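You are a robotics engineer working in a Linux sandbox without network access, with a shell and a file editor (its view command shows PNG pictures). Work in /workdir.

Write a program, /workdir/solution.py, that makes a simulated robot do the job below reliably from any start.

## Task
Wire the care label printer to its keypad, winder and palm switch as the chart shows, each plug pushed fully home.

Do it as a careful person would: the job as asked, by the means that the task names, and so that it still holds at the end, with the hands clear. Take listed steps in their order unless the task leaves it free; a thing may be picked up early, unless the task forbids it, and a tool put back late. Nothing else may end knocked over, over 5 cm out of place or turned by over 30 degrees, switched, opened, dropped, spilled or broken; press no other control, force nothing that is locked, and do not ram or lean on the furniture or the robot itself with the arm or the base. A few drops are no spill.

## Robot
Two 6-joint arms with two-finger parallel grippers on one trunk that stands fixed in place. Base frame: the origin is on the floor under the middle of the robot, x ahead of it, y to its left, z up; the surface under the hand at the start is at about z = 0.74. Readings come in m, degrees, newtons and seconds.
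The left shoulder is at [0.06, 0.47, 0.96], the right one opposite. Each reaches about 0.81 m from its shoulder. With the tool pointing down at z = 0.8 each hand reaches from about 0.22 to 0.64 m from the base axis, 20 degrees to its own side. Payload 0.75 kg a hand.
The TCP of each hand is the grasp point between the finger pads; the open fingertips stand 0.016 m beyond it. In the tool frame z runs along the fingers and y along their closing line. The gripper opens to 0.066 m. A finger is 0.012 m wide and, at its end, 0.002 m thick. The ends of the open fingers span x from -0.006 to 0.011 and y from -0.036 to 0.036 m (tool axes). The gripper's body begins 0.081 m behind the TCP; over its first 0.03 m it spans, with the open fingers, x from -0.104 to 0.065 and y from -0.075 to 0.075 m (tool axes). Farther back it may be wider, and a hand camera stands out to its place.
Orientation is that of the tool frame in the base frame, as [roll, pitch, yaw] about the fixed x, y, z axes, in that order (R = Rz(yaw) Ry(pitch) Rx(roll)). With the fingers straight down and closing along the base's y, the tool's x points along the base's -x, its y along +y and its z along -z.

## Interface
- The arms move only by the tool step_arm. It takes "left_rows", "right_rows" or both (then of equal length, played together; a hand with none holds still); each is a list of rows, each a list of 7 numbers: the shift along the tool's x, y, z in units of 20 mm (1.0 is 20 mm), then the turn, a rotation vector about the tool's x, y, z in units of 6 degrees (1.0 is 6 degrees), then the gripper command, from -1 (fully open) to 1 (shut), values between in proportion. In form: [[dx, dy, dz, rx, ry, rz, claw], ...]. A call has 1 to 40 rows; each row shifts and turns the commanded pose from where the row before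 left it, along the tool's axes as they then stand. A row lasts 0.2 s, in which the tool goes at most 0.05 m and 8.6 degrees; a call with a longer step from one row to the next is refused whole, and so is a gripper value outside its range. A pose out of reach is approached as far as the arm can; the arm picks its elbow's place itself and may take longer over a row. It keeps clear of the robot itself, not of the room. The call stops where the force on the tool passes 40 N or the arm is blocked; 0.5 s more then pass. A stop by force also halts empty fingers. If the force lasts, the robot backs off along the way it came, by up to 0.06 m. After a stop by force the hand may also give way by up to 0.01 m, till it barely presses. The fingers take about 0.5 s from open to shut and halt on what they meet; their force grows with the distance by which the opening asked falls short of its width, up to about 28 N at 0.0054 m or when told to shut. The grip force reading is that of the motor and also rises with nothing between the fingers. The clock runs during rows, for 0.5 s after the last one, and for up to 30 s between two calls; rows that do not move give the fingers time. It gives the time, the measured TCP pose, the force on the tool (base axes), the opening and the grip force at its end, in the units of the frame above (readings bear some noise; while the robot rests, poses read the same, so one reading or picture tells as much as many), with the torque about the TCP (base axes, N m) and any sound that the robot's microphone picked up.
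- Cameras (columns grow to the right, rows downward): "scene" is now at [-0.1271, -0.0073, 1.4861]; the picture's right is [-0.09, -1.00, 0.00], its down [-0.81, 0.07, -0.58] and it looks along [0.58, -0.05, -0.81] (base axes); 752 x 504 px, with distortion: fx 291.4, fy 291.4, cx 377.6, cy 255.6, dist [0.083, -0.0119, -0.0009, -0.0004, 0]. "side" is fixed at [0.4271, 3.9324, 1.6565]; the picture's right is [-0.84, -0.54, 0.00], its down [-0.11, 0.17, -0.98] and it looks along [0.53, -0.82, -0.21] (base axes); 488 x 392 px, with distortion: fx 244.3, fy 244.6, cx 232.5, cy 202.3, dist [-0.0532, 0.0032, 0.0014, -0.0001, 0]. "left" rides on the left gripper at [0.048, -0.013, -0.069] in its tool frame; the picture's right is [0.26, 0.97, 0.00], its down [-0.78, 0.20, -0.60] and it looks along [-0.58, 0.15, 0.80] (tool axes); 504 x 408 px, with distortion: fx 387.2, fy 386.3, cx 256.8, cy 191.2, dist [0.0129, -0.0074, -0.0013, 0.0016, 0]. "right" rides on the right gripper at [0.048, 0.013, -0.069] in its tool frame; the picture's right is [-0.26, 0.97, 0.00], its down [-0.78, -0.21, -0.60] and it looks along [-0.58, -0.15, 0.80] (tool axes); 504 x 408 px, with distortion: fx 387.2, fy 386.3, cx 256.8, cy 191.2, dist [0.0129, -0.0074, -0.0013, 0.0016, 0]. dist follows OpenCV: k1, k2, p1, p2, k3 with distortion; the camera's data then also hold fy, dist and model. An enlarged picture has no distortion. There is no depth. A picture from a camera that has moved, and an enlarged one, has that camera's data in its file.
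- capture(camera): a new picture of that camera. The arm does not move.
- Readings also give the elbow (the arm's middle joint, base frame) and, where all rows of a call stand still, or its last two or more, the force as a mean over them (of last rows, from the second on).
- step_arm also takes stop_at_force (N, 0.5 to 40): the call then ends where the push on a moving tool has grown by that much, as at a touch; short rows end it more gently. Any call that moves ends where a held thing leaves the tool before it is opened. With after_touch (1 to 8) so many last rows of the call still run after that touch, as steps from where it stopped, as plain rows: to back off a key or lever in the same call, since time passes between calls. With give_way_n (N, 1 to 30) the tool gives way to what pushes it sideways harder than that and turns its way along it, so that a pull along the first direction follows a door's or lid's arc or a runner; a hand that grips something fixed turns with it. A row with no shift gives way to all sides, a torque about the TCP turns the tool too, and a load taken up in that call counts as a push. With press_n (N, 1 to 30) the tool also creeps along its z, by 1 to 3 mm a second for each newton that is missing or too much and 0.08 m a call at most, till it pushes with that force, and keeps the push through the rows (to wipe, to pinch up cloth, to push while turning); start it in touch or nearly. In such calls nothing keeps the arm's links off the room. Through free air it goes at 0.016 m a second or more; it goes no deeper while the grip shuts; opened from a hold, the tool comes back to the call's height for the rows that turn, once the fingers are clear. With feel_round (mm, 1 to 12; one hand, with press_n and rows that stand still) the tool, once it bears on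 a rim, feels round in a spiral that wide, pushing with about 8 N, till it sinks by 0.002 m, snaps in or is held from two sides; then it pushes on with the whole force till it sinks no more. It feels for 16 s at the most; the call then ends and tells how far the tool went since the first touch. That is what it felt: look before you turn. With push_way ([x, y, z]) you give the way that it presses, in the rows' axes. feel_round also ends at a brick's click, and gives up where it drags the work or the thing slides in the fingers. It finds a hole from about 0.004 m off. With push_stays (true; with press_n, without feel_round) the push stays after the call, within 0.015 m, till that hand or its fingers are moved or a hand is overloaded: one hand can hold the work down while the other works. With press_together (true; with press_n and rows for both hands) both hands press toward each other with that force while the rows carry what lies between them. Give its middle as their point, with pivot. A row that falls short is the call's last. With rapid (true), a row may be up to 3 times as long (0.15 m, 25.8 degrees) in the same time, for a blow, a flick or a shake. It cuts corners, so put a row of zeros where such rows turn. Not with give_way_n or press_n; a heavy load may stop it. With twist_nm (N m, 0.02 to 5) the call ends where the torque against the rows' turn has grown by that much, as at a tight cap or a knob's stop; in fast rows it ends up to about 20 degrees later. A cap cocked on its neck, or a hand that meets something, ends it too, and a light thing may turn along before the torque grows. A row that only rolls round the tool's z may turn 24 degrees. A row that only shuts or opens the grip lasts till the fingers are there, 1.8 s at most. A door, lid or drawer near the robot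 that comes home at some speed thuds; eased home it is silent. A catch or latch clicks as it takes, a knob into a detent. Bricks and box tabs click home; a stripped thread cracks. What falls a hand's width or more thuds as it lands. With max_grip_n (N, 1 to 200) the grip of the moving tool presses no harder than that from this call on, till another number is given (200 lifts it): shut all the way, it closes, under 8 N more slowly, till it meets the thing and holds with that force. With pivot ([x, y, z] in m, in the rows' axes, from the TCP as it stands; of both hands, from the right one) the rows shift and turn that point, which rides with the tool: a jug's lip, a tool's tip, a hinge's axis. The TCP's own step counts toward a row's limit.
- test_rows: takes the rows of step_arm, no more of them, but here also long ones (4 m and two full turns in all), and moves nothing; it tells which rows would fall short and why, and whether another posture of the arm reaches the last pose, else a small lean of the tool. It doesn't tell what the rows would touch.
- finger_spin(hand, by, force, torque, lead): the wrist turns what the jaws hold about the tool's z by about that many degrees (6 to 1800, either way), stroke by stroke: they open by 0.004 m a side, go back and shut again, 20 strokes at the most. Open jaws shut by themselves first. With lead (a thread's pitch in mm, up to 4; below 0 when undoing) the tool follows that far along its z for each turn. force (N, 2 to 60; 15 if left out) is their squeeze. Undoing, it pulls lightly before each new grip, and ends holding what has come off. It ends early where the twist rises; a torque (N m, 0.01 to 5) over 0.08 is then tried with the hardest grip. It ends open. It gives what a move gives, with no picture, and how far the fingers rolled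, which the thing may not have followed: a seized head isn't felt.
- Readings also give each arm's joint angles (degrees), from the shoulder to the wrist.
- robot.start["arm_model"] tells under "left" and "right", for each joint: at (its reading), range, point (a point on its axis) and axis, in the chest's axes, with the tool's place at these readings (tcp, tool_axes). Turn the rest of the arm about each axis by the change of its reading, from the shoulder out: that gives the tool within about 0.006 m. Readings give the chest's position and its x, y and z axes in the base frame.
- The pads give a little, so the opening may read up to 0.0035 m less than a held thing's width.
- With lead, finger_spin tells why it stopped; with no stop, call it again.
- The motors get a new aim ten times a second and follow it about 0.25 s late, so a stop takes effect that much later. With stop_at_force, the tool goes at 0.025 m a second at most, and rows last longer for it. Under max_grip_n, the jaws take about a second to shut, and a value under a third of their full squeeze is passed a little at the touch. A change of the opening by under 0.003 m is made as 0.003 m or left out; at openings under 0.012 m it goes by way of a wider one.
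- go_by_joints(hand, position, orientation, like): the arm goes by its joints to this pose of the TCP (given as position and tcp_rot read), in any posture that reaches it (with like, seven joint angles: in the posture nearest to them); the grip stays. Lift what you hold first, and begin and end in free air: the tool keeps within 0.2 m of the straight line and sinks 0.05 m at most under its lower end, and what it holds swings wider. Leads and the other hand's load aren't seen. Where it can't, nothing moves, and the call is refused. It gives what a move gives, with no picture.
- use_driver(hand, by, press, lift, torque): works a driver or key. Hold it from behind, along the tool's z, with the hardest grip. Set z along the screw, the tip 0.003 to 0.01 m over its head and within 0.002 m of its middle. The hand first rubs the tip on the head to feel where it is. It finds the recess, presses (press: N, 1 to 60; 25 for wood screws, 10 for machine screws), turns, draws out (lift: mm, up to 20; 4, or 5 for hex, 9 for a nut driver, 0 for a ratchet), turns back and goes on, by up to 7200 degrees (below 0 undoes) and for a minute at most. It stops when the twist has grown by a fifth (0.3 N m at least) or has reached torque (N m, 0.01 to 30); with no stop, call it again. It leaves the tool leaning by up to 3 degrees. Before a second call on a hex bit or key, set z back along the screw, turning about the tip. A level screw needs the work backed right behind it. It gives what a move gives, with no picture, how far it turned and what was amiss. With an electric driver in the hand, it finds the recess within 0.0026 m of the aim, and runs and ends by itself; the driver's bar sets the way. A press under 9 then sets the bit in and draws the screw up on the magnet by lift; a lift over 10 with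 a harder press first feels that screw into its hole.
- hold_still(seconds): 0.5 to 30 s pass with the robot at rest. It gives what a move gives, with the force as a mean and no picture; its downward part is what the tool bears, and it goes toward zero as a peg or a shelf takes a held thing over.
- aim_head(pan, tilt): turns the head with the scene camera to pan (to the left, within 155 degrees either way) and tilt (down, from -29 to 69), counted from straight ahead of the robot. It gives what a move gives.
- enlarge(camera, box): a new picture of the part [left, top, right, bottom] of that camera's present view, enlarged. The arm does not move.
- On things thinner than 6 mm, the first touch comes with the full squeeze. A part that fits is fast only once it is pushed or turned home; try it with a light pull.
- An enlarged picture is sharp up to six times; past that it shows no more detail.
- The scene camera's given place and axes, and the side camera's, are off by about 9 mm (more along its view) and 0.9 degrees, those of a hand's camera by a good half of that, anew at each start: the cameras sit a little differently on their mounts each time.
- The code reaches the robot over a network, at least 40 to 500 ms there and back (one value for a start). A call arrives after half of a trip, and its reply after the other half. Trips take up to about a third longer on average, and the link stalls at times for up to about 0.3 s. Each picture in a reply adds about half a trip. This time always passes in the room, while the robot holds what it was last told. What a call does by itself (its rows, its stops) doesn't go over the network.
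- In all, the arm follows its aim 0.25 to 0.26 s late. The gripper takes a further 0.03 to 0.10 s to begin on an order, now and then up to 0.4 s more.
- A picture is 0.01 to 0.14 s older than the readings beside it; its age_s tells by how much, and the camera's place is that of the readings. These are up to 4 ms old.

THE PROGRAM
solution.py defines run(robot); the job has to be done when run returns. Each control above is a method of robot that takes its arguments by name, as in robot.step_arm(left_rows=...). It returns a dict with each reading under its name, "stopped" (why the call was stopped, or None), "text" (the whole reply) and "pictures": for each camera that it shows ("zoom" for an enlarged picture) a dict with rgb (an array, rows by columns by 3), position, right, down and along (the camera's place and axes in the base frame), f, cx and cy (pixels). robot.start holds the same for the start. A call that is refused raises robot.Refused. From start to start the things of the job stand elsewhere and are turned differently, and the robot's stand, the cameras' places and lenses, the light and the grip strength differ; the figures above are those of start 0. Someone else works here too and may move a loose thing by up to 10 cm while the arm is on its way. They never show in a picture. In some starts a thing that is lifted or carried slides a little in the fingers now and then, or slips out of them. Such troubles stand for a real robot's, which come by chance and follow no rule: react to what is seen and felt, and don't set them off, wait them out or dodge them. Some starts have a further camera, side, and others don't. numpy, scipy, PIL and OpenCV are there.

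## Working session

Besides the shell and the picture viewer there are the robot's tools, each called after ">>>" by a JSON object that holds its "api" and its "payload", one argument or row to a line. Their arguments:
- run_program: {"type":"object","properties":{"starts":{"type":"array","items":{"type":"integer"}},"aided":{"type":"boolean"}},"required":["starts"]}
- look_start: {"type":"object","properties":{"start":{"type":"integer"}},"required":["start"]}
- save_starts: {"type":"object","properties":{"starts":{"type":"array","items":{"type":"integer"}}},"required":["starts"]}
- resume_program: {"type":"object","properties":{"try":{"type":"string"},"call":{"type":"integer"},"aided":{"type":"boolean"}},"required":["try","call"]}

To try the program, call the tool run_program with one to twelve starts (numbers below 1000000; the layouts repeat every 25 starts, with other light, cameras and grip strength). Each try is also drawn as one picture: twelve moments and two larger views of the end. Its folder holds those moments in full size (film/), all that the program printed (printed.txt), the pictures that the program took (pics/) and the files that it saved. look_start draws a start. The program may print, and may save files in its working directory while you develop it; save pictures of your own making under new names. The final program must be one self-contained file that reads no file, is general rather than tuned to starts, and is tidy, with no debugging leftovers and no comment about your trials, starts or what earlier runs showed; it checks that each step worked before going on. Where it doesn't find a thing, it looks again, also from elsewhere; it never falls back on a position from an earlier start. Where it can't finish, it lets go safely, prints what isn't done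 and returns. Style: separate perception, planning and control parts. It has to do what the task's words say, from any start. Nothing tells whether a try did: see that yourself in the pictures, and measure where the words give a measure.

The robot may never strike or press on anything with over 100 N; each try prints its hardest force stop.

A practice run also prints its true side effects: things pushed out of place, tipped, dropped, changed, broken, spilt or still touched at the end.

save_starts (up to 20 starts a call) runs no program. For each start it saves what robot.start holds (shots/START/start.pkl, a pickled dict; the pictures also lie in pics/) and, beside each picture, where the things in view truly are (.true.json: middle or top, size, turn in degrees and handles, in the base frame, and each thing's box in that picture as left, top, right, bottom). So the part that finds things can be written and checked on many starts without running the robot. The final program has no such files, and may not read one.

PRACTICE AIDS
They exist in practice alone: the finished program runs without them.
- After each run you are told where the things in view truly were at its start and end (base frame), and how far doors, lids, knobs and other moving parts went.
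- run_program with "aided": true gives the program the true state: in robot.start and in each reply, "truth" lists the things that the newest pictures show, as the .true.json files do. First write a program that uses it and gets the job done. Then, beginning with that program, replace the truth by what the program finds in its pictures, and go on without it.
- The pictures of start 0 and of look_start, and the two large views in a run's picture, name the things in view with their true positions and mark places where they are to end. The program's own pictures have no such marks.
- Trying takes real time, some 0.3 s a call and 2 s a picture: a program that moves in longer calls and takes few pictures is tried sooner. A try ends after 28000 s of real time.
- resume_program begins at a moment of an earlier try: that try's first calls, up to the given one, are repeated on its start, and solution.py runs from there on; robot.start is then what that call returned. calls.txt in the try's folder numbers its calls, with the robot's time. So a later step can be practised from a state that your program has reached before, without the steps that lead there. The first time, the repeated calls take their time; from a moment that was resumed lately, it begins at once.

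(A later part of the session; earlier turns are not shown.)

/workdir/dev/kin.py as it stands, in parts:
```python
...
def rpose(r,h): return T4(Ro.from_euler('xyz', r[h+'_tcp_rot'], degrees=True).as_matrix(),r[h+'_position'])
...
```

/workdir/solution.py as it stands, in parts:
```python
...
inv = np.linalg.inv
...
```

```bash
cd /workdir; cat src/30_faces.py src/40_plugs.py
```

```text
# ======================================================================================
# Perception: the devices' front faces
# ======================================================================================

class Picture:
    """An undistorted picture. Poses handed to perception are in its camera's frame."""

    def __init__(self, data):
        self.rgb = np.asarray(data["rgb"]).astype(np.float32)
        self.f = data["f"]
        self.lens = np.array([[self.f, 0, data["cx"]], [0, self.f, data["cy"]], [0, 0, 1]])
        self.size = np.array(self.rgb.shape[1::-1])

    def project(self, points):
        seen = np.asarray(points) @ self.lens.T
        return seen[..., :2] / seen[..., 2:]

    def rays(self, pixels):
        return np.c_[pixels, np.ones(len(pixels))] @ inv(self.lens).T

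    def holds(self, pixels, margin=0):
        return np.all((pixels >= margin) & (pixels <= self.size - 1 - margin), axis=-1)


class Sheet:
    """A pixel grid on the plane x = 0 of a face frame; y and z in mm."""

    def __init__(self, half_width, half_height, scale):
        self.scale = scale
        self.corner = np.array([half_width, half_height], float)
        self.size = (int(2 * half_width * scale), int(2 * half_height * scale))

    def pixels(self, yz):
        return (self.corner - yz) * self.scale

    def places(self, pixels):
        return self.corner - np.asarray(pixels) / self.scale

    def rectify(self, picture, image, face):
        to_plane = np.array([[-MM / self.scale, 0, self.corner[0] * MM],
                             [0, -MM / self.scale, self.corner[1] * MM], [0, 0, 1]])
        warp = picture.lens @ face[:3, 1:] @ to_plane
        return cv2.warpPerspective(image, warp, self.size,
                                   flags=cv2.INTER_LINEAR | cv2.WARP_INVERSE_MAP)


def rounded_box(half_y, half_z, radius):
    angles = np.radians([a + 90 * q for q in range(4) for a in range(0, 91, 10)])
    signs = np.repeat([(1, 1), (-1, 1), (-1, -1), (1, -1)], 10, axis=0)
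    return signs * (half_y - radius, half_z - radius) + radius * np.c_[np.cos(angles),
                                                                       np.sin(angles)]


def ink_of(image, scale):
    """Small dark marks, whatever the brightness of their ground."""
    side = int(9 * scale) | 1
    ground = cv2.morphologyEx(image, cv2.MORPH_CLOSE, np.ones((side, side), np.uint8))
    return cv2.GaussianBlur((ground - image) / (ground + 25), (0, 0), 1.3 * scale)


def peak_offset(scores, at):
    """Sub-pixel place of the peak at an index of a row of scores; None at the row's ends."""
    if len(scores) == 1:
        return 0.0
    if not 0 < at < len(scores) - 1:
        return None
    a, b, c = scores[at - 1:at + 2]
    return at - len(scores) // 2 + (a - c) / min(2 * (a - 2 * b + c), -1e-9)


class FaceFinder:
    """Finds one device's face in a picture by its print, sockets and panel."""

    FINE = 5.0
    COARSE = 0.7

    def __init__(self, device):
        self.device = device
        self.sheet = Sheet(device.width / 2 + 14, 54, self.FINE)
        self.patches = []   # lowest y and z, highest y and z, which of the two it measures
        self.template = self._draw()

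    def _draw(self):
        device, fine = self.device, 4
        canvas = np.full(np.array(self.sheet.size[::-1]) * fine, 200 * device.case_shade, np.uint8)

        def fill(outlines, shade):
            points = [(self.sheet.pixels(o) * fine + (fine - 1) / 2) * 16 for o in outlines]
            cv2.fillPoly(canvas, [np.int32(p.round()) for p in points], shade, shift=4)

        def mark(outlines, margin):
            fill(outlines, 35)
            self.patches.append((outlines[0].min(0) - margin, outlines[0].max(0) + margin, (1, 1)))

        half, (low, high) = device.width / 2 * PANEL_SHARE, PANEL_Z
        fill([rounded_box(half, (high - low) / 2, 2.0) + (0, (high + low) / 2)], 200)
        for text, z, height, ys in device.words:
            for letter, y in zip(text, ys):
                outlines = [np.array([p.split(",") for p in part.split()], float)
                            for part in GLYPHS[letter].split(";")]
                mark([o * (-height / 100, height / 100) + (y, z) for o in outlines], 1.0)
        for _, kind, y in device.sockets:
            hole = rounded_box(6.7, 2.85, 0.1) if kind == "flat" else rounded_box(3.75, 3.75, 3.75)
            mark([hole + (y, 0)], 2.0)
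        for y, z in itertools.product(np.linspace(10 - half, half - 10, int(half / 8)), PANEL_Z):
            self.patches.append((np.array([y - 5, z - 2]), np.array([y + 5, z + 2]), (0, 1)))
        for y, z in itertools.product((-half, half), (-10, 6, 22)):
            self.patches.append((np.array([y - 2, z - 5]), np.array([y + 2, z + 5]), (1, 0)))
        return cv2.resize(canvas, self.sheet.size, interpolation=cv2.INTER_AREA).astype(np.float32)

    def search(self, picture, camera, around, depths, yaws):
        """Likely poses of the face, best first: the picture is laid on upright planes through
        `around`, moved by each depth and turned by each yaw, and matched with the print."""
        small = cv2.resize(self.template, None, fx=self.COARSE / self.FINE,
                           fy=self.COARSE / self.FINE, interpolation=cv2.INTER_AREA)
        rim = int(12 * self.COARSE)
        wanted = ink_of(small, self.COARSE)[rim:-rim, rim:-rim]
        wanted = (wanted - wanted.mean()) / norm(wanted - wanted.mean())
        ones = np.ones_like(wanted)
        strip = Sheet(self.device.width / 2 + 150, 85, self.COARSE)
        blur = 0.4 * picture.f * MM / norm(around - camera[:3, 3]) / self.COARSE
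        image = cv2.GaussianBlur(picture.rgb[..., self.device.channel], (0, 0), blur)
        found = []
        for depth, yaw in itertools.product(depths, yaws):
            plane = inv(camera) @ level(around + (depth, 0, 0), yaw)
            ink = ink_of(strip.rectify(picture, image, plane), self.COARSE)
            total, squares = (cv2.matchTemplate(a, ones, cv2.TM_CCORR) for a in (ink, ink * ink))
            energy = np.sqrt(squares - total ** 2 / ones.size + 0.05 ** 2 * ones.size)
            _, score, _, at = cv2.minMaxLoc(cv2.matchTemplate(ink, wanted, cv2.TM_CCORR) / energy)
            middle = np.array(at) - rim + self.sheet.corner * self.COARSE
            found.append((score, plane @ shift(0, *strip.places(middle) * MM)))
        return [face for score, face in sorted(found, key=lambda f: -f[0]) if score > 0.25]

    def _match(self, picture, face, reach, least):
        """Each patch that is seen within `reach` mm of where it should be: its place on the
        face, the camera ray it is seen on, and the directions it measures."""
        sheet = self.sheet
        seen = sheet.rectify(picture, picture.rgb[..., self.device.channel], face)
        steps = picture.project(apply(face, [(0, 0, 0), (0, MM, 0), (0, 0, MM)]))
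        blur = np.hypot(0.9 * self.FINE / norm(steps[1:] - steps[0], axis=1), 0.4 * reach)
        template = cv2.GaussianBlur(self.template, (0, 0), sigmaX=blur[0], sigmaY=blur[1])
        seen = cv2.GaussianBlur(seen, (0, 0), 0.4 * reach)
        matches = []
        for low, high, measures in self.patches:
            corners = [(0, y * MM, z * MM) for y in (low[0], high[0]) for z in (low[1], high[1])]
            if not picture.holds(picture.project(apply(face, corners)), 2).all():
                continue
            (u0, v0), (u1, v1) = sheet.pixels(high).astype(int), sheet.pixels(low).astype(int)
            du, dv = int(reach * self.FINE) * np.array(measures)
            window, patch = seen[v0 - dv:v1 + dv, u0 - du:u1 + du], template[v0:v1, u0:u1]
            scores = cv2.matchTemplate(window, patch, cv2.TM_CCOEFF_NORMED)
            _, score, _, (u, v) = cv2.minMaxLoc(scores)
            offset = peak_offset(scores[v], u), peak_offset(scores[:, u], v)
            if score < least or None in offset:
                continue
            there = window[v:v + v1 - v0, u:u + u1 - u0]
            if not 0.35 < (there.std() / there.mean()) / (patch.std() / patch.mean()) < 1.9:
                continue
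            place = (low + high) / 2
            ray = apply(face, np.r_[0, place - np.array(offset) / self.FINE] * MM)
            matches.append((place, ray, measures))
        return [np.array(column) for column in zip(*matches)]

    def fit(self, picture, guess, doubt, reaches):
        """Refines a guess that is good to `doubt` (a twist's spread). Gives the pose, its
        information matrix and the number of marks that agree, or None."""
        face, twist = guess, np.zeros(6)
        for reach in reaches:
            matches = self._match(picture, face, reach, 0.7 if reach > 2 else 0.86)
            if not matches or matches[2].all(axis=1).sum() < 2:
                return None
            places, rays, measures = matches
            slack = max(0.08, 0.06 * reach)

            def misfit(twist):
                back = inv(guess @ from_twist(twist))
                eye, along = back[:3, 3], rays @ back[:3, :3].T
                hits = eye[1:] - along[:, 1:] * eye[0] / along[:, :1]
                off = (hits / MM - places) * measures / slack
                return np.r_[(off / (1 + off ** 2 / 4) ** 0.35).ravel(), twist / doubt]

            solved = least_squares(misfit, twist, x_scale=doubt, max_nfev=25)
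            twist, face = solved.x, guess @ from_twist(solved.x)
        agree = np.abs(solved.fun[:-6]).reshape(-1, 2).max(axis=1) < 2.2
        return face, solved.jac.T @ solved.jac, int((agree & measures.all(axis=1)).sum())


# ======================================================================================
# Perception: fingers and plugs, by their outlines
# ======================================================================================

def sample(image, pixels):
    where = [pixels[..., 1], pixels[..., 0]]
    if image.ndim == 2:
        return map_coordinates(image, where, order=1, mode="nearest")
    return np.stack([sample(image[..., c], pixels) for c in range(image.shape[2])], axis=-1)


def colour_map(picture, colour):
    """High where the picture has the colour; a step of about 1 at a plug's outline."""
    red, green, blue = np.moveaxis(np.log(cv2.GaussianBlur(picture.rgb, (0, 0), 0.8) + 12), -1, 0)
    if colour == "red":
        return red - np.maximum(green, blue)
    if colour == "blue":
        return blue - (red + green) / 2
    return -np.maximum.reduce([red, green, blue])


def hull_of(pixels):
    return cv2.convexHull(np.float32(pixels), clockwise=False, returnPoints=False).ravel()


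def depth_inside(polygon, pixels):
    """How far inside a convex polygon from hull_of the pixels lie; below 0 outside."""
    along = np.roll(polygon, -1, axis=0) - polygon
    inward = np.c_[-along[:, 1], along[:, 0]] / np.maximum(norm(along, axis=1), 1e-9)[:, None]
    return (pixels @ inward.T - (polygon * inward).sum(axis=1)).min(axis=1)


def finger_shapes(picture, tool, gap):
    """The two fingers as polygons in the picture, the one that the camera sits behind first."""
    near = np.sign(inv(tool)[1, 3])
    shapes = []
    for side in (near, -near):
        points = (np.vstack([FINGER_OUTLINE, FINGER_ROOT]) + (0, gap / 2, 0)) * (1, side, 1)
        pixels = picture.project(apply(tool, points))
        shapes.append(pixels[hull_of(pixels)])
    return shapes


def outline(picture, plug, pose, hidden, parts, step=MM):
    """Points of the plug on its visible outline, their outward normals in the picture and
    whether each belongs to the pin."""
    seen = {name: picture.project(apply(pose, cloud)) for name, cloud in plug.parts.items()}
    hulls = {name: hull_of(pixels) for name, pixels in seen.items()}
    scale = picture.f * MM / pose[2, 3]
    found = []
    for name in parts:
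        loop = np.r_[hulls[name], hulls[name][0]]
        cloud, pixels = plug.parts[name][loop], seen[name][loop]
        run = np.r_[0, np.cumsum(norm(np.diff(pixels, axis=0), axis=1))]
        at = np.arange(0, run[-1], scale * step / MM * (0.5 if name == "pin" else 1))
        points = np.stack([np.interp(at, run, cloud[:, k]) for k in range(3)], axis=1)
        along = np.diff(pixels, axis=0)[np.searchsorted(run, at, side="right") - 1]
        normals = np.c_[along[:, 1], -along[:, 0]] / norm(along, axis=1)[:, None]
        there = picture.project(apply(pose, points))
        keep = picture.holds(there, 4)
        others = [seen[o][hulls[o]] for o in seen if o != name and (name, o) != ("body", "pin")]
        for polygon in others + list(hidden):
            keep &= depth_inside(polygon, there) < -0.6 * scale
        found.append((points[keep], normals[keep], np.full(keep.sum(), name == "pin")))
    return [np.concatenate(column) for column in zip(*found)]


def find_edges(picture, colours, pixels, normals, reach, any_colour=False):
    """Looks along each normal for the place where the colour ends (where `any_colour` is set,
    for any edge). Gives those pixels and whether each is a clear edge."""
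    steps = np.arange(-reach - 2, reach + 2.01, 0.5)
    lines = pixels[:, None] + normals[:, None] * steps[:, None]
    smooth = cv2.GaussianBlur(picture.rgb, (0, 0), 0.8)
    change = norm(np.gradient(sample(smooth, lines), 0.5, axis=1), axis=2)
    fall = -np.gradient(sample(colours, lines), 0.5, axis=1)
    strength = np.where(np.reshape(any_colour, (-1, 1)), change / 120, fall)
    rows = np.arange(len(pixels))
    best = (strength * np.exp(-0.4 * (steps / reach) ** 2))[:, 4:-4].argmax(axis=1) + 4
    clear = strength[rows, best] > 0.035
    near = best[:, None] + np.arange(-3, 4)
    best = near[rows, change[rows[:, None], near].argmax(axis=1)]
    a, b, c = (change[rows, best + k] for k in (-1, 0, 1))
    offset = steps[best] + 0.5 * np.clip((a - c) / np.minimum(2 * (a - 2 * b + c), -1e-6), -1, 1)
    return pixels + normals * offset[:, None], clear


def step_score(picture, colours, pixels, normals, width):
    """How well outlines (the last two axes of `pixels`) lie on the edge of a colour."""
    step = sample(colours, pixels - normals * width) - sample(colours, pixels + normals * width)
    return (np.clip(step / 0.45, -1, 1) * picture.holds(pixels)).mean(axis=-1)


def soften(misfit):
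    return misfit / (1 + misfit ** 2 / 4) ** 0.35


def fit_fingers(views, tool):
    """Corrects the tool's pose in the hand camera's frame by the fingers' outlines in some
    (picture, gap) views. Gives the pose and the share of the outline that agrees."""
    shares = np.concatenate([k + (np.arange(n) + 0.5) / n for k, n in enumerate((14, 5, 14))])
    line = np.stack([np.interp(shares, range(4), FINGER_OUTLINE[:, k]) for k in range(3)], axis=1)
    along = np.diff(FINGER_OUTLINE, axis=0)[shares.astype(int)]
    along = np.vstack([along, along * (-1, 1, -1)])
    lines = [np.vstack([(line + (0, gap / 2, 0)) * (1, s, 1) for s in (1, -1)]) for _, gap in views]
    maps = [colour_map(picture, "black") for picture, _ in views]

    def seen(picture, points, pose):
        pixels = picture.project(apply(pose, points))
        way = picture.project(apply(pose, points + along * 1e-3)) - pixels
        return pixels, np.c_[way[:, 1], -way[:, 0]] / norm(way, axis=1)[:, None]

    grid = np.array(list(itertools.product(np.arange(-18, 18.1, 1.5) * MM, repeat=3)))
    scores = sum(step_score(picture, colours, picture.project(apply(tool, points + grid[:, None])),
                            seen(picture, points, tool)[1], 5)
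                 for (picture, _), colours, points in zip(views, maps, lines))
    twist, doubt = np.r_[grid[scores.argmax()], 0, 0, 0], spread(6 * MM, 0.4 * DEG)
    for reach in (8, 5, 3):
        edges = []
        for (picture, _), colours, points in zip(views, maps, lines):
            pixels, normals = seen(picture, points, tool @ from_twist(twist))
            found, clear = find_edges(picture, colours, pixels, normals, reach)
            keep = clear & picture.holds(pixels, reach + 3)
            edges.append((picture, points[keep], found[keep], normals[keep]))

        def misfit(twist):
            pose = tool @ from_twist(twist)
            off = [((picture.project(apply(pose, points)) - found) * normals).sum(axis=1)
                   for picture, points, found, normals in edges]
            return np.r_[soften(np.concatenate(off) / (reach / 6)), twist / doubt]

        solved = least_squares(misfit, twist, x_scale=doubt, max_nfev=20)
        twist = solved.x
    return tool @ from_twist(twist), (np.abs(solved.fun[:-6]) < 2).sum() / sum(map(len, lines))
```

```bash
cd /workdir; cat dev/kin.py dev/lib0.py dev/build.sh dev/mont.py; cat dev/kinerr2.py
```

```text
import numpy as np
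from scipy.spatial.transform import Rotation as Ro
J=[0,1,3,4,5,6]
def T4(R,p):
    T=np.eye(4);T[:3,:3]=R;T[:3,3]=p;return T
def exp6(v): return T4(Ro.from_rotvec(v[3:]).as_matrix(),v[:3])
def log6(T): return np.r_[T[:3,3],Ro.from_matrix(T[:3,:3]).as_rotvec()]
inv=np.linalg.inv
class Kin:
    def __init__(s,m,chest=(0,0,0.96)):
        s.q0=np.radians(m['at'])[J];s.ax=np.array(m['axis'])[J];s.ax/=np.linalg.norm(s.ax,axis=1)[:,None]
        s.pt=np.array(m['point'])[J]+chest
        s.T0=T4(Ro.from_matrix(np.array(m['tool_axes']).T).as_matrix(),np.array(m['tcp'])+chest)
    def fk(s,q,full=False):
        T=np.eye(4);A=[];P=[]
        for a,p,d in zip(s.ax,s.pt,q-s.q0):
            A.append(T[:3,:3]@a);P.append(T[:3,:3]@p+T[:3,3])
            R=Ro.from_rotvec(a*d).as_matrix();T=T@T4(R,p-R@p)
        T=T@s.T0
        if not full: return T
        A=np.array(A);P=np.array(P)
        return T,np.vstack([np.cross(A,T[:3,3]-P).T,A.T]),A,P
    def ik(s,T,q):
        q=q.copy()
        for i in range(30):
            Tc,Jm,_,_=s.fk(q,True)
            e=np.r_[T[:3,3]-Tc[:3,3],Ro.from_matrix(T[:3,:3]@Tc[:3,:3].T).as_rotvec()]
            if abs(e).max()<1e-7: break
            d=np.linalg.solve(Jm.T@Jm+1e-6*np.eye(6),Jm.T@e);q+=d/max(1,abs(d).max()/0.3)
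        return q
def rpose(r,h): return T4(Ro.from_euler('xyz', r[h+'_tcp_rot'], degrees=True).as_matrix(),r[h+'_position'])
def rq(r,h): return np.radians(r[h+'_joint angles'])[J]
def cpose(p): return T4(Ro.from_matrix(np.array([p['right'],p['down'],p['along']]).T).as_matrix(),p['position'])
import numpy as np, pickle, os, json
from scipy.spatial.transform import Rotation as Ro
np.set_printoptions(precision=4, suppress=True, linewidth=200)
def pose(r,h):
    return np.array(r[h+'_position']), Ro.from_euler('xyz', r[h+'_tcp_rot'], degrees=True).as_matrix()
def tool(yaw,pitch):
    return (Ro.from_euler('z',yaw,degrees=True)*Ro.from_euler('y',180-pitch,degrees=True)).as_matrix()
def rows(p,R,p1,R1,g,step=0.03,ang=6):
    rv=Ro.from_matrix(R.T@R1).as_rotvec()
    n=max(1,int(np.ceil(max(np.linalg.norm(p1-p)/step,np.degrees(np.linalg.norm(rv))/ang))))
    out=[];Rc=R
    for i in range(n):
        out.append([*map(float,Rc.T@(p1-p)/n/0.02),*map(float,np.degrees(rv)/n/6),g])
        Rc=Rc@Ro.from_rotvec(rv/n).as_matrix()
    return out
def proj(pic,X):
    d=np.asarray(X)-pic['position']
    z=d@pic['along']
    return np.stack([pic['f']*(d@pic['right'])/z+pic['cx'],pic['f']*(d@pic['down'])/z+pic['cy']],-1)
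CAMP={'left':np.array([0.048,-0.013,-0.069]),'right':np.array([0.048,0.013,-0.069])}
class Rig:
    def __init__(s,robot):
        s.robot=robot;s.r=robot.start;s.log=[];s.pics=[]
        s.cmd={h:pose(s.r,h) for h in ('left','right')};s.g={'left':-1,'right':-1}
        s.T={}
        for t in s.r.get('truth',[]): s.T.setdefault(t['name'],[]).append(t)
    def go(s,h,p,R,g=None,step=0.03,still=0,quiet=False,**kw):
        if g is not None: s.g[h]=g
        p=np.array(p,float)
        s.r=r=s.robot.step_arm(**{h+'_rows':rows(*s.cmd[h],p,R,s.g[h],step)+[[0]*6+[s.g[h]]]*still},**kw)
        s.cmd[h]=(p,R)
        pm,Rm=pose(r,h)
        s.log.append((h,p,R,{k:v for k,v in r.items() if k not in('pictures','truth')}))
        if not quiet: print(h,'t',r['time'],'cmd',p,'err',np.round((pm-p)*1000,1),np.round(np.degrees(Ro.from_matrix(Rm@R.T).as_rotvec()),1),r[h+'_ft_force'],r[h+'_finger_gap'],r['stopped'])
        return r
    def look(s,h,X,dist,yaw,pitch):
        R=tool(yaw,pitch)
        s.go(h,np.array(X)-R@(-CAMP[h]/np.linalg.norm(CAMP[h]))*(dist-0.085),R,still=2)
    def shot(s,cam,box=None,tag=''):
        z=s.robot.enlarge(camera=cam,box=[int(b) for b in box] if box is not None else [0,0,504,408])
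        p=z['pictures']['zoom']
        s.pics.append(dict(p,cam=cam,tag=tag,truth=z.get('truth'),r={k:v for k,v in s.r.items() if k not in('pictures','truth')}))
        return p
    def zoom(s,cam,k,c=(257,191),tag=''):
        return s.shot(cam,[c[0]-252/k,c[1]-204/k,c[0]+252/k,c[1]+204/k],tag)
    def save(s):
        pickle.dump((s.log,s.pics,s.robot.start['arm_model'],s.T),open('data.pkl','wb'))
#!/bin/bash
# build.sh [extra files] -> solution.py ; dev/core.py always holds src/* alone
cd /workdir; cat src/*.py > dev/core.py; cat src/*.py "$@" > solution.py
import sys,cv2,numpy as np,os
# usage: mont.py out cols files...   (ROT=1 turns by 180, SC=scale)
out=sys.argv[1];cols=int(sys.argv[2]);fs=sys.argv[3:]
sc=float(os.environ.get('SC',1))
ims=[]
for f in fs:
    im=cv2.imread(f)
    if os.environ.get('ROT'): im=im[::-1,::-1].copy()
    if sc!=1: im=cv2.resize(im,None,fx=sc,fy=sc,interpolation=cv2.INTER_AREA if sc<1 else cv2.INTER_CUBIC)
    cv2.putText(im,os.path.basename(f)[:-4],(3,14),0,0.5,(255,0,255),1)
    ims.append(im)
H=max(i.shape[0] for i in ims);W=max(i.shape[1] for i in ims)
n=-(-len(ims)//cols)
M=np.zeros((n*H,cols*W,3),np.uint8)
for k,i in enumerate(ims):
    M[k//cols*H:k//cols*H+i.shape[0],k%cols*W:k%cols*W+i.shape[1]]=i
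cv2.imwrite(out,M)
import sys,pickle; sys.path.insert(0,'dev')
from core import *
import kin
np.set_printoptions(precision=2, suppress=True, linewidth=220)
log,pics,am,T=pickle.load(open('runs/004_start1/data.pkl','rb'))
out=pickle.load(open('dev/poses3.pkl','rb'))
F={'care label printer':FaceFinder(PRINTER),'label winder':FaceFinder(WINDER),'label keypad':FaceFinder(KEYPAD)}
for h in ('right','left'):
    k=kin.Kin(am[h]);obs=[]
    ps=[p for p in pics if p['cam']==h and p['f']<400]
    tool,sh=fit_fingers([(Picture(p),0.066) for p in ps[:4]],inv(kin.cpose(ps[0]))@kin.rpose(ps[0]['r'],h))
    M=inv(tool);print(h,sh,to_twist(M)/spread(MM,DEG))
    for tag in out:
        for i,(R,t) in out[tag].items():
            p=pics[i]
            if p['cam']!=h: continue
            f=F[tag].fit(Picture(p),pose_of(R,t)@shift(z=.04),spread(.01,5*DEG),(1.2,.8))[0]
            obs.append((tag,k.ik(kin.rpose(p['r'],h),kin.rq(p['r'],h)),f))
    tags=sorted({o[0] for o in obs})
    for sag in (1e-6,2):
        def errs(x):
            E=[]
            for tag,q,f in obs:
                Tt,Jm,A,P=k.fk(q,True);lev=np.cross(A,P[4]-P)[:,2];lev[4]=Jm[2,4];d=x[:6].copy()+lev*np.r_[0,x[12],x[13],0,x[14],0]
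                t=T[tag][0];a=np.radians(t['yaw']+90);j=15+3*tags.index(tag)
                W=level([t['centre'][0]-0.06*np.cos(a)+x[j],t['centre'][1]-0.06*np.sin(a)+x[j+1],0.78],a+x[j+2])
                E.append(to_twist(inv(W)@k.fk(q+d)@M@from_twist(x[6:12])@f))
            return np.array(E)
        pr=np.r_[[2*DEG]*6,spread(.5*MM,.3*DEG),[sag*DEG/.4]*3,[.5*MM,.5*MM,.3*DEG]*len(tags)]
        s=least_squares(lambda x:np.r_[(errs(x)/spread(.3*MM,.15*DEG)).ravel(),x/pr],np.zeros(len(pr)),x_scale=pr)
        print(' off',s.x[:6]/DEG,'mount',s.x[6:12]/spread(MM,DEG),'sag',s.x[12:15]/DEG,'dev',s.x[15:]*1000,'\n  rms',np.sqrt((errs(s.x)**2).mean(0))/spread(MM,DEG),s.cost)
```

View /workdir/start0/pics/000_scene.png

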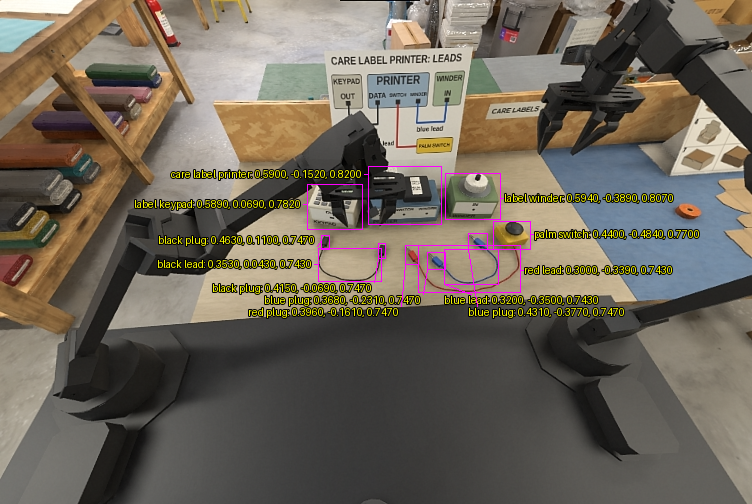

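```bash
cd /workdir; cat dev/plugcal.py; ls runs/004_start1 runs/004_start1/pics | head -80; cat shots/0/pics/*scene*.true.json | head -c 3500; ls shots/0 shots/0/pics
```

```text
import sys,pickle; sys.path.insert(0,'dev')
from core import *
import core,kin
np.set_printoptions(precision=2, suppress=True, linewidth=220)
log,pics,am,T=pickle.load(open('runs/004_start1/data.pkl','rb'))
ims=[]
for col,kind,ids,t in (('black','flat',(24,26,28,30),T['black plug'][0]),('red','round',(32,34,36,38),T['red plug'][0])):
    d=np.array(DIMS[kind],float);plug=make_plug(col,kind,d);poses={};PP={}
    for i in ids:
        P=PP[i]=Picture(pics[i]);cm=colour_map(P,col)
        g=inv(kin.cpose(pics[i]))@level(t['centre'],np.radians(t['yaw']+90))@shift(t['size'][2]/2-plug.pin_length)
        m=(cm>(0.5 if col=='red' else -4.65)).astype(np.uint8);m=cv2.morphologyEx(m,cv2.MORPH_OPEN,np.ones((35,35),np.uint8))
        n,lab,st,cen=cv2.connectedComponentsWithStats(m);mid=(g@plug.middle)[:3,3];j=1+norm(cen[1:]-P.project(mid),axis=1).argmin()
        poses[i]=shift(*(P.rays(cen[j][None])[0]*mid[2]-mid))@g
    for it,reach in enumerate((14,10,6,6,6,4,4,3,3)):
        E=[];plug=make_plug(col,kind,d)
        for i in ids:
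            P=PP[i];pts,nr,pin=outline(P,plug,poses[i],[],('body','boot','pin') if it>1 else ('body','boot'))
            f,c=find_edges(P,colour_map(P,col),P.project(apply(poses[i],pts)),nr,reach,pin)
            E.append((f[c],nr[c],pin[c]))
        def res(x):
            pl=make_plug(col,kind,d+x[:10]);R=[]
            for n,(i,(f,nr,pin)) in enumerate(zip(ids,E)):
                po=poses[i]@from_twist(x[10+6*n:16+6*n]*spread(MM,DEG));D={}
                for k,cl in pl.parts.items():
                    u=PP[i].project(apply(po,cl));D[k]=depth_inside(u[hull_of(u)],f)
                e=np.where(pin,D['pin'],np.maximum(D['body'],D['boot']));R.append(soften(e/(reach/8)))
            return np.r_[np.concatenate(R),x[:10]/(1 if it>2 else 0.001),x[10:]/np.tile([20,20,20,3,3,5],4)]
        s=least_squares(res,np.zeros(34),diff_step=None,max_nfev=15,jac=lambda x:np.array([(res(x+e)-res(x-e))/0.02 for e in np.eye(34)*0.01]).T)
        d=d+s.x[:10]
        for n,i in enumerate(ids): poses[i]=poses[i]@from_twist(s.x[10+6*n:16+6*n]*spread(MM,DEG))
    print(kind,d,np.median(abs(s.fun))*reach/8);plug=make_plug(col,kind,d)
    for i in ids:
        im=pics[i]['rgb'];P=PP[i];c=P.project((poses[i]@shift(-0.01))[:3,3]);A=np.array([[2,0,240-2*c[0]],[0,2,240-2*c[1]]])
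        im=cv2.warpAffine(im,A,(480,480),flags=cv2.INTER_CUBIC)
        for u in P.project(apply(poses[i],outline(P,plug,poses[i],[],('body','boot','pin'))[0])): cv2.circle(im,tuple(int(round(a)) for a in A@np.r_[u,1]),1,(0,255,0),-1)
        ims.append(im[::-1,::-1,::-1])
        print(to_twist(inv(level(t['centre'],np.radians(t['yaw']+90)))@kin.cpose(pics[i])@poses[i])/spread(MM,DEG))
cv2.imwrite('v/a.png',np.vstack([np.hstack(ims[:4]),np.hstack(ims[4:])]))
runs/004_start1:
calls.txt
data.pkl
film
film.png
pics
printed.txt
solution.py

runs/004_start1/pics:
000_left.json
000_left.png
000_right.json
000_right.png
000_scene.json
000_scene.png
000_side.json
000_side.png
003_zoom.json
003_zoom.png
004_zoom.json
004_zoom.png
007_zoom.json
007_zoom.png
008_zoom.json
008_zoom.png
010_zoom.json
010_zoom.png
011_zoom.json
011_zoom.png
013_zoom.json
013_zoom.png
016_zoom.json
016_zoom.png
018_zoom.json
018_zoom.png
020_zoom.json
020_zoom.png
021_zoom.json
021_zoom.png
024_zoom.json
024_zoom.png
025_zoom.json
025_zoom.png
027_zoom.json
027_zoom.png
028_zoom.json
028_zoom.png
030_zoom.json
030_zoom.png
033_zoom.json
033_zoom.png
034_zoom.json
034_zoom.png
036_zoom.json
036_zoom.png
037_zoom.json
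037_zoom.png
039_zoom.json
039_zoom.png
040_zoom.json
040_zoom.png
043_zoom.json
043_zoom.png
049_zoom.json
049_zoom.png
050_zoom.json
050_zoom.png
055_zoom.json
055_zoom.png
056_zoom.json
056_zoom.png
061_zoom.json
061_zoom.png
062_zoom.json
062_zoom.png
067_zoom.json
067_zoom.png
068_zoom.json
068_zoom.png
{"time_s": 0.0, "things": [{"name": "black lead", "centre": [0.353, 0.043, 0.743], "corners": [[0.438, 0.116, 0.747], [0.364, 0.119, 0.742], [0.322, -0.024, 0.742], [0.39, -0.062, 0.747]], "top_z": 0.747, "box": [318, 248, 381, 281]}, {"name": "black plug", "centre": [0.463, 0.11, 0.747], "size": [0.018, 0.015, 0.055], "yaw": -105.0, "tilt": 90, "foot_top_z": [0.74, 0.755], "box": [321, 235, 329, 249]}, {"name": "black plug", "centre": [0.415, -0.069, 0.747], "size": [0.018, 0.015, 0.055], "yaw": -105.0, "tilt": 90, "foot_top_z": [0.74, 0.755], "box": [378, 243, 385, 258]}, {"name": "blue lead", "centre": [0.32, -0.35, 0.743], "corners": [[0.399, -0.397, 0.747], [0.337, -0.251, 0.747], [0.288, -0.294, 0.742], [0.334, -0.413, 0.742]], "top_z": 0.747, "box": [444, 249, 498, 284]}, {"name": "blue plug", "centre": [0.368, -0.231, 0.747], "size": [0.018, 0.015, 0.076], "yaw": -57.0, "tilt": 90, "foot_top_z": [0.74, 0.755], "box": [427, 252, 445, 269]}, {"name": "blue plug", "centre": [0.431, -0.377, 0.747], "size": [0.018, 0.015, 0.076], "yaw": -57.0, "tilt": 90, "foot_top_z": [0.74, 0.755], "box": [468, 233, 487, 249]}, {"name": "red lead", "centre": [0.3, -0.339, 0.743], "corners": [[0.401, -0.481, 0.752], [0.361, -0.174, 0.747], [0.28, -0.213, 0.742], [0.327, -0.474, 0.742]], "top_z": 0.752, "box": [418, 245, 520, 292]}, {"name": "red plug", "centre": [0.396, -0.161, 0.747], "size": [0.018, 0.015, 0.076], "yaw": -69.0, "tilt": 90, "foot_top_z": [0.74, 0.755], "box": [405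, 245, 418, 264]}, {"name": "palm switch", "centre": [0.44, -0.484, 0.77], "size": [0.075, 0.075, 0.06], "yaw": -79.0, "tilt": 0, "foot_top_z": [0.74, 0.8], "box": [493, 221, 530, 249]}, {"name": "label keypad", "centre": [0.589, 0.069, 0.782], "size": [0.15, 0.12, 0.085], "yaw": -105.0, "tilt": 0, "foot_top_z": [0.74, 0.825], "box": [307, 184, 362, 229]}, {"name": "label winder", "centre": [0.594, -0.389, 0.807], "size": [0.14, 0.12, 0.135], "yaw": -96.0, "tilt": 0, "foot_top_z": [0.74, 0.875], "box": [445, 173, 500, 219]}, {"name": "care label printer", "centre": [0.59, -0.152, 0.82], "size": [0.23, 0.12, 0.161], "yaw": -91.0, "tilt": 0, "foot_top_z": [0.74, 0.901], "box": [368, 166, 441, 224]}]}shots/0:
pics
start.pkl

shots/0/pics:
000_left.json
000_left.png
000_left.true.json
000_right.json
000_right.png
000_right.true.json
000_scene.json
000_scene.png
000_scene.true.json
000_side.json
000_side.png
000_side.true.json
```

```bash
cd /workdir; cat > dev/stiff.py <<'E'
import sys,pickle; sys.path.insert(0,'dev')
import numpy as np, kin, glob
np.set_printoptions(precision=2, suppress=True, linewidth=220)
for f in sorted(glob.glob('runs/*/data.pkl')):
    log,pics,am,T=pickle.load(open(f,'rb'))
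    for h in ('left','right'):
        k=kin.Kin(am[h]);L=[];TT=[]
        for hh,p,R,r in log:
            if hh!=h or r['stopped']: continue
            q=k.ik(kin.rpose(r,h),kin.rq(r,h));qc=k.ik(kin.T4(R,p),q)
            _,J,_,_=k.fk(q,True)
            if abs(qc-q).max()>0.04: continue
            L.append(qc-q);TT.append(J.T@np.r_[r[h+'_ft_force'],r[h+'_wrist_torque']])
        if len(L)<8: continue
        L=np.array(L);TT=np.array(TT)
        out=[]
        for j in range(6):
            a,b=np.polyfit(L[:,j],TT[:,j],1);res=TT[:,j]-a*L[:,j]-b
            out.append((a,b,np.degrees(res.std()/abs(a)),np.degrees(L[:,j].std())))
        print(f,h,len(L));print(np.array(out).T)
E
python3 dev/stiff.py; python3 - <<'E'
import pickle,json,glob
for s in range(15):
    st=pickle.load(open(f'/workdir/shots/{s}/start.pkl','rb'))
    t=json.load(open(f'/workdir/shots/{s}/pics/000_scene.true.json'))['things']
    print(s,st['chest position'],st['chest axes'][0],[x['foot_top_z'][0] for x in t if 'printer' in x['name']])
print(st['arm_model']['right']); print(st.keys())
E
```

```text
runs/004_start1/data.pkl left 18
[[ -48.7   -69.32 -171.1    -6.85   -8.36   -1.14]
 [  -0.09   -0.03    0.08   -0.1    -0.08    0.01]
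 [   0.36    0.79    0.43    1.37    7.88    2.3 ]
 [   0.11    0.79    0.46    0.24    0.31    0.31]]
runs/004_start1/data.pkl right 14
[[   6.36  -46.66 -177.37   -5.45   -3.52    0.82]
 [  -0.11    0.21    0.2    -0.02    0.23   -0.  ]
 [   3.41    1.23    0.33    1.34   14.79    3.21]
 [   0.2     0.56    0.42    0.35    0.42    0.58]]
runs/005_start2/data.pkl left 129
[[ -23.81  -61.72 -259.87  -14.3   -67.47   -1.18]
 [   0.01    0.03    0.18   -0.14   -0.02    0.  ]
 [   0.94    0.62    0.25    0.49    0.71    1.8 ]
 [   0.06    0.5     0.17    0.17    0.21    0.19]]
runs/005_start2/data.pkl right 128
[[ -31.43  -90.38 -252.37  -14.4   -66.3    -3.69]
 [   0.06   -0.64    1.63    0.05   -0.39    0.01]
 [   0.59    0.36    0.21    0.44    0.47    0.71]
 [   0.08    0.42    0.17    0.2     0.24    0.27]]
runs/006_start2/data.pkl right 152
[[ -44.95  -21.57 -211.67    1.13   -8.48   -0.77]
 [  -0.13    0.05    1.36    0.02    0.06    0.01]
 [   0.52    1.65    0.39    5.83    8.      3.3 ]
 [   0.22    0.62    0.37    0.3     0.39    0.45]]
runs/006_start3/data.pkl right 148
[[ -41.34  -15.3  -208.12    2.54   16.42   -0.79]
 [  -0.11    0.04    1.      0.      0.06    0.01]
 [   0.65    2.1     0.39    2.8     4.05    3.88]
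 [   0.19    0.61    0.39    0.32    0.42    0.39]]
runs/006_start4/data.pkl right 151
[[ -58.79  -19.8  -205.64   -2.38   20.06   -1.56]
 [  -0.2    -0.03    0.99    0.03    0.05    0.01]
 [   0.39    1.78    0.4     2.65    3.28    1.84]
 [   0.2     0.63    0.38    0.3     0.38    0.43]]
0 [0.0, -0.0001, 0.9598] [1.0, -0.0002, 0.0] [0.74]
1 [0.0002, 0.0, 0.9599] [1.0, 0.0, 0.0] [0.74]
2 [-0.0001, -0.0001, 0.96] [1.0, 0.0, 0.0] [0.74]
3 [0.0001, 0.0002, 0.9602] [1.0, 0.0, 0.0] [0.74]
4 [0.0001, -0.0001, 0.96] [1.0, 0.0, 0.0] [0.74]
5 [-0.0001, 0.0, 0.9598] [1.0, -0.0002, 0.0] [0.74]
6 [0.0001, -0.0002, 0.96] [1.0, 0.0, 0.0] [0.74]
7 [-0.0, -0.0001, 0.9602] [1.0, 0.0, 0.0] [0.74]
8 [0.0001, 0.0, 0.9599] [1.0, -0.0002, 0.0] [0.74]
9 [0.0001, -0.0001, 0.9599] [1.0, 0.0, 0.0] [0.74]
10 [-0.0002, -0.0001, 0.96] [1.0, 0.0, 0.0] [0.74]
11 [0.0001, 0.0, 0.96] [1.0, -0.0002, 0.0] [0.74]
12 [-0.0001, 0.0001, 0.96] [1.0, -0.0002, 0.0] [0.74]
13 [-0.0001, -0.0, 0.96] [1.0, 0.0, 0.0] [0.74]
14 [-0.0, -0.0, 0.9599] [1.0, -0.0002, 0.0] [0.74]
{'at': [15.28, 0.16, 0.0, 84.2, 0.01, 96.45, 15.14], 'range': [[-175.0, 175.0], [-104.0, 70.0], [0.0, 0.0], [2.0, 178.0], [-175.0, 175.0], [-105.0, 126.0], [-175.0, 175.0]], 'point': [[0.06, -0.47, -0.0481], [0.06, -0.47, 0.0], [0.06, -0.47, 0.0], [0.1183, -0.4541, 0.2998], [0.3103, -0.4016, 0.3195], [0.4063, -0.3754, 0.3293], [0.4048, -0.3758, 0.2245]], 'axis': [[0.0, 0.0, 1.0], [-0.2635, 0.9647, 0.0], [0.0, 0.0, 0.0], [-0.2635, 0.9647, 0.0], [0.96, 0.2622, 0.0981], [-0.2635, 0.9647, 0.0003], [-0.0139, -0.0035, -0.9999]], 'slides': [False, False, False, False, False, False, False], 'tcp': [0.4036, -0.3761, 0.1295], 'tool_axes': [[-0.9999, -0.0015, 0.0131], [-0.0016, 1.0, -0.0035], [-0.0131, -0.0035, -0.9999]]}
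dict_keys(['stopped', 'text', 'time', 'left_position', 'left_tcp_rot', 'left_ft_force', 'left_wrist_torque', 'left_finger_gap', 'left_grasp_force', 'left_joint angles', 'left_elbow', 'right_position', 'right_tcp_rot', 'right_ft_force', 'right_wrist_torque', 'right_finger_gap', 'right_grasp_force', 'right_joint angles', 'right_elbow', 'chest position', 'chest axes', 'head pan, tilt', 'pictures', 'arm_model'])
```

```bash
cd /workdir; cat > dev/stiff.py <<'E'
import sys,pickle; sys.path.insert(0,'dev')
import numpy as np, kin, glob
np.set_printoptions(precision=2, suppress=True, linewidth=220)
for f in sorted(glob.glob('runs/*/data.pkl')):
    log,pics,am,T=pickle.load(open(f,'rb'))
    for h in ('left','right'):
        k=kin.Kin(am[h]);D=[]
        for hh,p,R,r in log:
            if hh!=h or r['stopped']: continue
            q=k.ik(kin.rpose(r,h),kin.rq(r,h));qc=k.ik(kin.T4(R,p),q)
            _,J,_,_=k.fk(q,True)
            if abs(qc-q).max()>0.04: continue
            D.append((qc-q,J,np.r_[r[h+'_ft_force'],r[h+'_wrist_torque']]))
        if len(D)<8: continue
        print(f,h,len(D))
        for name,fn in (('lin',lambda J:np.linalg.pinv(J[:3].T)),('full',lambda J:np.linalg.inv(J.T)[:3]),('damp',lambda J:np.linalg.solve(J@J.T+1e-3*np.eye(6),J)[:3]),('damp2',lambda J:np.linalg.solve(J@J.T+1e-2*np.eye(6),J)[:3])):
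            A=np.vstack([-fn(J)*l for l,J,w in D]);b=np.concatenate([w[:3] for l,J,w in D])
            K=np.linalg.lstsq(A,b,rcond=None)[0];print('  ',name,K,(A@K-b).reshape(-1,3).std(0),b.reshape(-1,3).std(0))
        print('  tq',np.array([w[3:] for l,J,w in D]).std(0))
E
python3 dev/stiff.py; sed -n 1,12p runs/006_start2/calls.txt | cut -c1-300; cat runs/006_start2/solution.py | head -60
```

```text
runs/004_start1/data.pkl left 18
   lin [  -11.85   106.13   282.26   -46.19   226.01 -7096.91] [2.39 2.59 1.61] [4.2  4.55 3.11]
   full [ 10.14  86.77 100.74   6.24 -61.21  12.86] [2.75 2.46 1.69] [4.2  4.55 3.11]
   damp [ 12.08  91.71 105.32  10.2  -57.49  10.85] [2.71 2.46 1.59] [4.2  4.55 3.11]
   damp2 [ 24.59 120.66 141.23  38.32 -35.13   3.76] [2.55 2.54 1.21] [4.2  4.55 3.11]
  tq [0.1  0.13 0.07]
runs/004_start1/data.pkl right 14
   lin [   -49.77    127.63    159.26    119.76    -84.77 -88799.23] [2.83 2.4  2.57] [4.17 3.29 3.12]
   full [ -7.02  26.27 109.59  -3.17  -0.08   2.74] [2.64 2.12 2.09] [4.17 3.29 3.12]
   damp [ 24.78  89.59 118.22   6.85  14.67  -5.95] [1.92 1.9  1.29] [4.17 3.29 3.12]
   damp2 [ 81.66 160.84 150.03  28.89  68.94 -23.93] [2.31 1.88 1.75] [4.17 3.29 3.12]
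  tq [0.12 0.16 0.1 ]
runs/005_start2/data.pkl left 129
   lin [     11.52     110.14     349.42      82.73     214.57 -204100.48] [1.83 2.36 1.16] [3.14 3.81 1.86]
   full [-124.94   72.4   118.7  -148.81 -148.44    5.59] [1.97 2.24 1.39] [3.14 3.81 1.86]
   damp [-124.75   74.49  126.91 -150.12 -151.5     5.6 ] [1.99 2.26 1.38] [3.14 3.81 1.86]
   damp2 [-115.21   89.42  200.67 -146.37 -162.28    3.24] [2.14 2.4  1.29] [3.14 3.81 1.86]
  tq [0.12 0.09 0.06]
runs/005_start2/data.pkl right 128
   lin [    -47.13      88.55     101.24     -72.08     216.93 -121365.2 ] [1.64 1.94 1.24] [2.43 2.61 1.94]
   full [-17.04  36.6   23.84 -70.21 -69.   -18.88] [1.95 2.15 1.42] [2.43 2.61 1.94]
   damp [-17.88  37.36  24.02 -75.13 -69.03 -18.81] [1.96 2.16 1.41] [2.43 2.61 1.94]
   damp2 [ -21.98   44.8    24.86 -119.29  -67.09  -18.38] [2.05 2.23 1.34] [2.43 2.61 1.94]
  tq [0.12 0.08 0.07]
runs/006_start2/data.pkl right 152
   lin [    52.68     71.33    297.92   -147.62    290.43 225612.11] [2.39 3.67 1.38] [4.68 5.21 2.18]
   full [115.    76.66  26.09  85.83 -32.45 -50.35] [3.05 3.7  1.52] [4.68 5.21 2.18]
   damp [117.55  78.32  28.93  90.   -31.77 -51.62] [3.04 3.69 1.48] [4.68 5.21 2.18]
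   damp2 [124.53  91.    51.03 108.35 -23.4  -55.07] [3.04 3.71 1.27] [4.68 5.21 2.18]
  tq [0.11 0.1  0.07]
runs/006_start3/data.pkl right 148
   lin [   105.77     64.85    339.84   -139.4     245.75 321179.02] [2.36 3.48 1.3 ] [4.66 5.33 1.97]
   full [ 78.71  71.36  60.98  73.54 -54.47 -34.45] [2.72 3.48 1.48] [4.66 5.33 1.97]
   damp [ 77.42  73.12  65.05  74.38 -53.81 -33.76] [2.71 3.47 1.44] [4.66 5.33 1.97]
   damp2 [ 67.15  86.05  97.9   73.2  -45.59 -27.37] [2.71 3.47 1.2 ] [4.66 5.33 1.97]
  tq [0.15 0.13 0.09]
runs/006_start4/data.pkl right 151
   lin [    35.72     62.29    307.21    -95.3     265.31 148679.05] [2.63 3.74 1.15] [4.67 5.11 2.14]
   full [104.42  78.86  28.28  80.6  -14.05 -46.62] [3.02 3.71 1.28] [4.67 5.11 2.14]
   damp [108.08  80.33  32.13  86.22 -13.69 -48.54] [3.   3.7  1.25] [4.67 5.11 2.14]
   damp2 [114.72  92.06  60.98  99.27  -6.17 -52.56] [2.94 3.67 1.09] [4.67 5.11 2.14]
  tq [0.12 0.11 0.08]
1 2.2 s step_arm
2 5.8 s step_arm
3 6.5 s step_arm
4 7.3 s step_arm
5 8.1 s step_arm
6 8.8 s step_arm
7 9.6 s step_arm
8 10.3 s step_arm
9 11.1 s step_arm
10 11.9 s step_arm
11 12.7 s step_arm
12 13.4 s step_arm
import sys; sys.path.insert(0,'/workdir/dev')
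from lib0 import *
import kin
np.set_printoptions(precision=2, suppress=True, linewidth=250)
def run(robot):
    g=Rig(robot)
    g.go('left',[0.35,0.2,0.98],tool(0,20))
    h='right'
    g.go(h,[0.42,-0.15,0.84],tool(0,20),still=4)
    k=kin.Kin(robot.start['arm_model'][h])
    q0=k.ik(kin.T4(g.cmd[h][1],g.cmd[h][0]),kin.rq(g.r,h))
    for j in (0,1,2,4):
        out=[]
        pre=(1,2,1.5,1,1.5,1)[j];st=(0.04,0.05,0.05,0.1,0.1,0.1)[j]
        for s in [pre]+list(pre+st*np.arange(1,25)):
            q=q0.copy();q[j]+=np.radians(s);P=k.fk(q)
            g.go(h,P[:3,3],P[:3,:3],quiet=True)
            out.append(np.r_[s,np.degrees(k.ik(kin.rpose(g.r,h),q)-q0),g.r[h+'_position']])
        out=np.array(out);print('J',j,'cmd',out[:,0]);print(' q   ',out[:,1+j]);print(' others sd',out[:,1:7].std(0));print(' step mm',np.linalg.norm(np.diff(out[:,7:],axis=0),axis=1)*1000)
    for p in ([0.3,-0.35,0.85],[0.45,-0.38,0.82],[0.42,-0.15,0.84],[0.42,-0.03,0.84]):
        g.go(h,p,tool(0,20),quiet=True);q0=k.ik(kin.T4(g.cmd[h][1],g.cmd[h][0]),kin.rq(g.r,h));lag=[]
        for s in (2,3,3.5,-2,-3,-3.5,2,3,3.5,-2,-3,-3.5):
            q=q0+np.radians(s)*np.array([.4,.8,-.6,1,1,1]);P=k.fk(q);g.go(h,P[:3,3],P[:3,:3],quiet=True)
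            lag.append(np.sign(s)*np.degrees(q-k.ik(kin.rpose(g.r,h),q)))
        lag=np.array(lag);print(p,np.degrees(q0),'delta',lag.mean(0),'first',lag[::3].mean(0),'sd',lag.reshape(2,2,3,6).std(axis=(0,2)).mean(0))
    print(robot.test_rows(right_rows=[[-10,5,0,0,0,0,-1]])['text'])
    r=robot.go_by_joints(hand='right',position=[0.42,-0.15,0.86],orientation=[180,20,180]);print(r['text'][:700])
    g.save()
```

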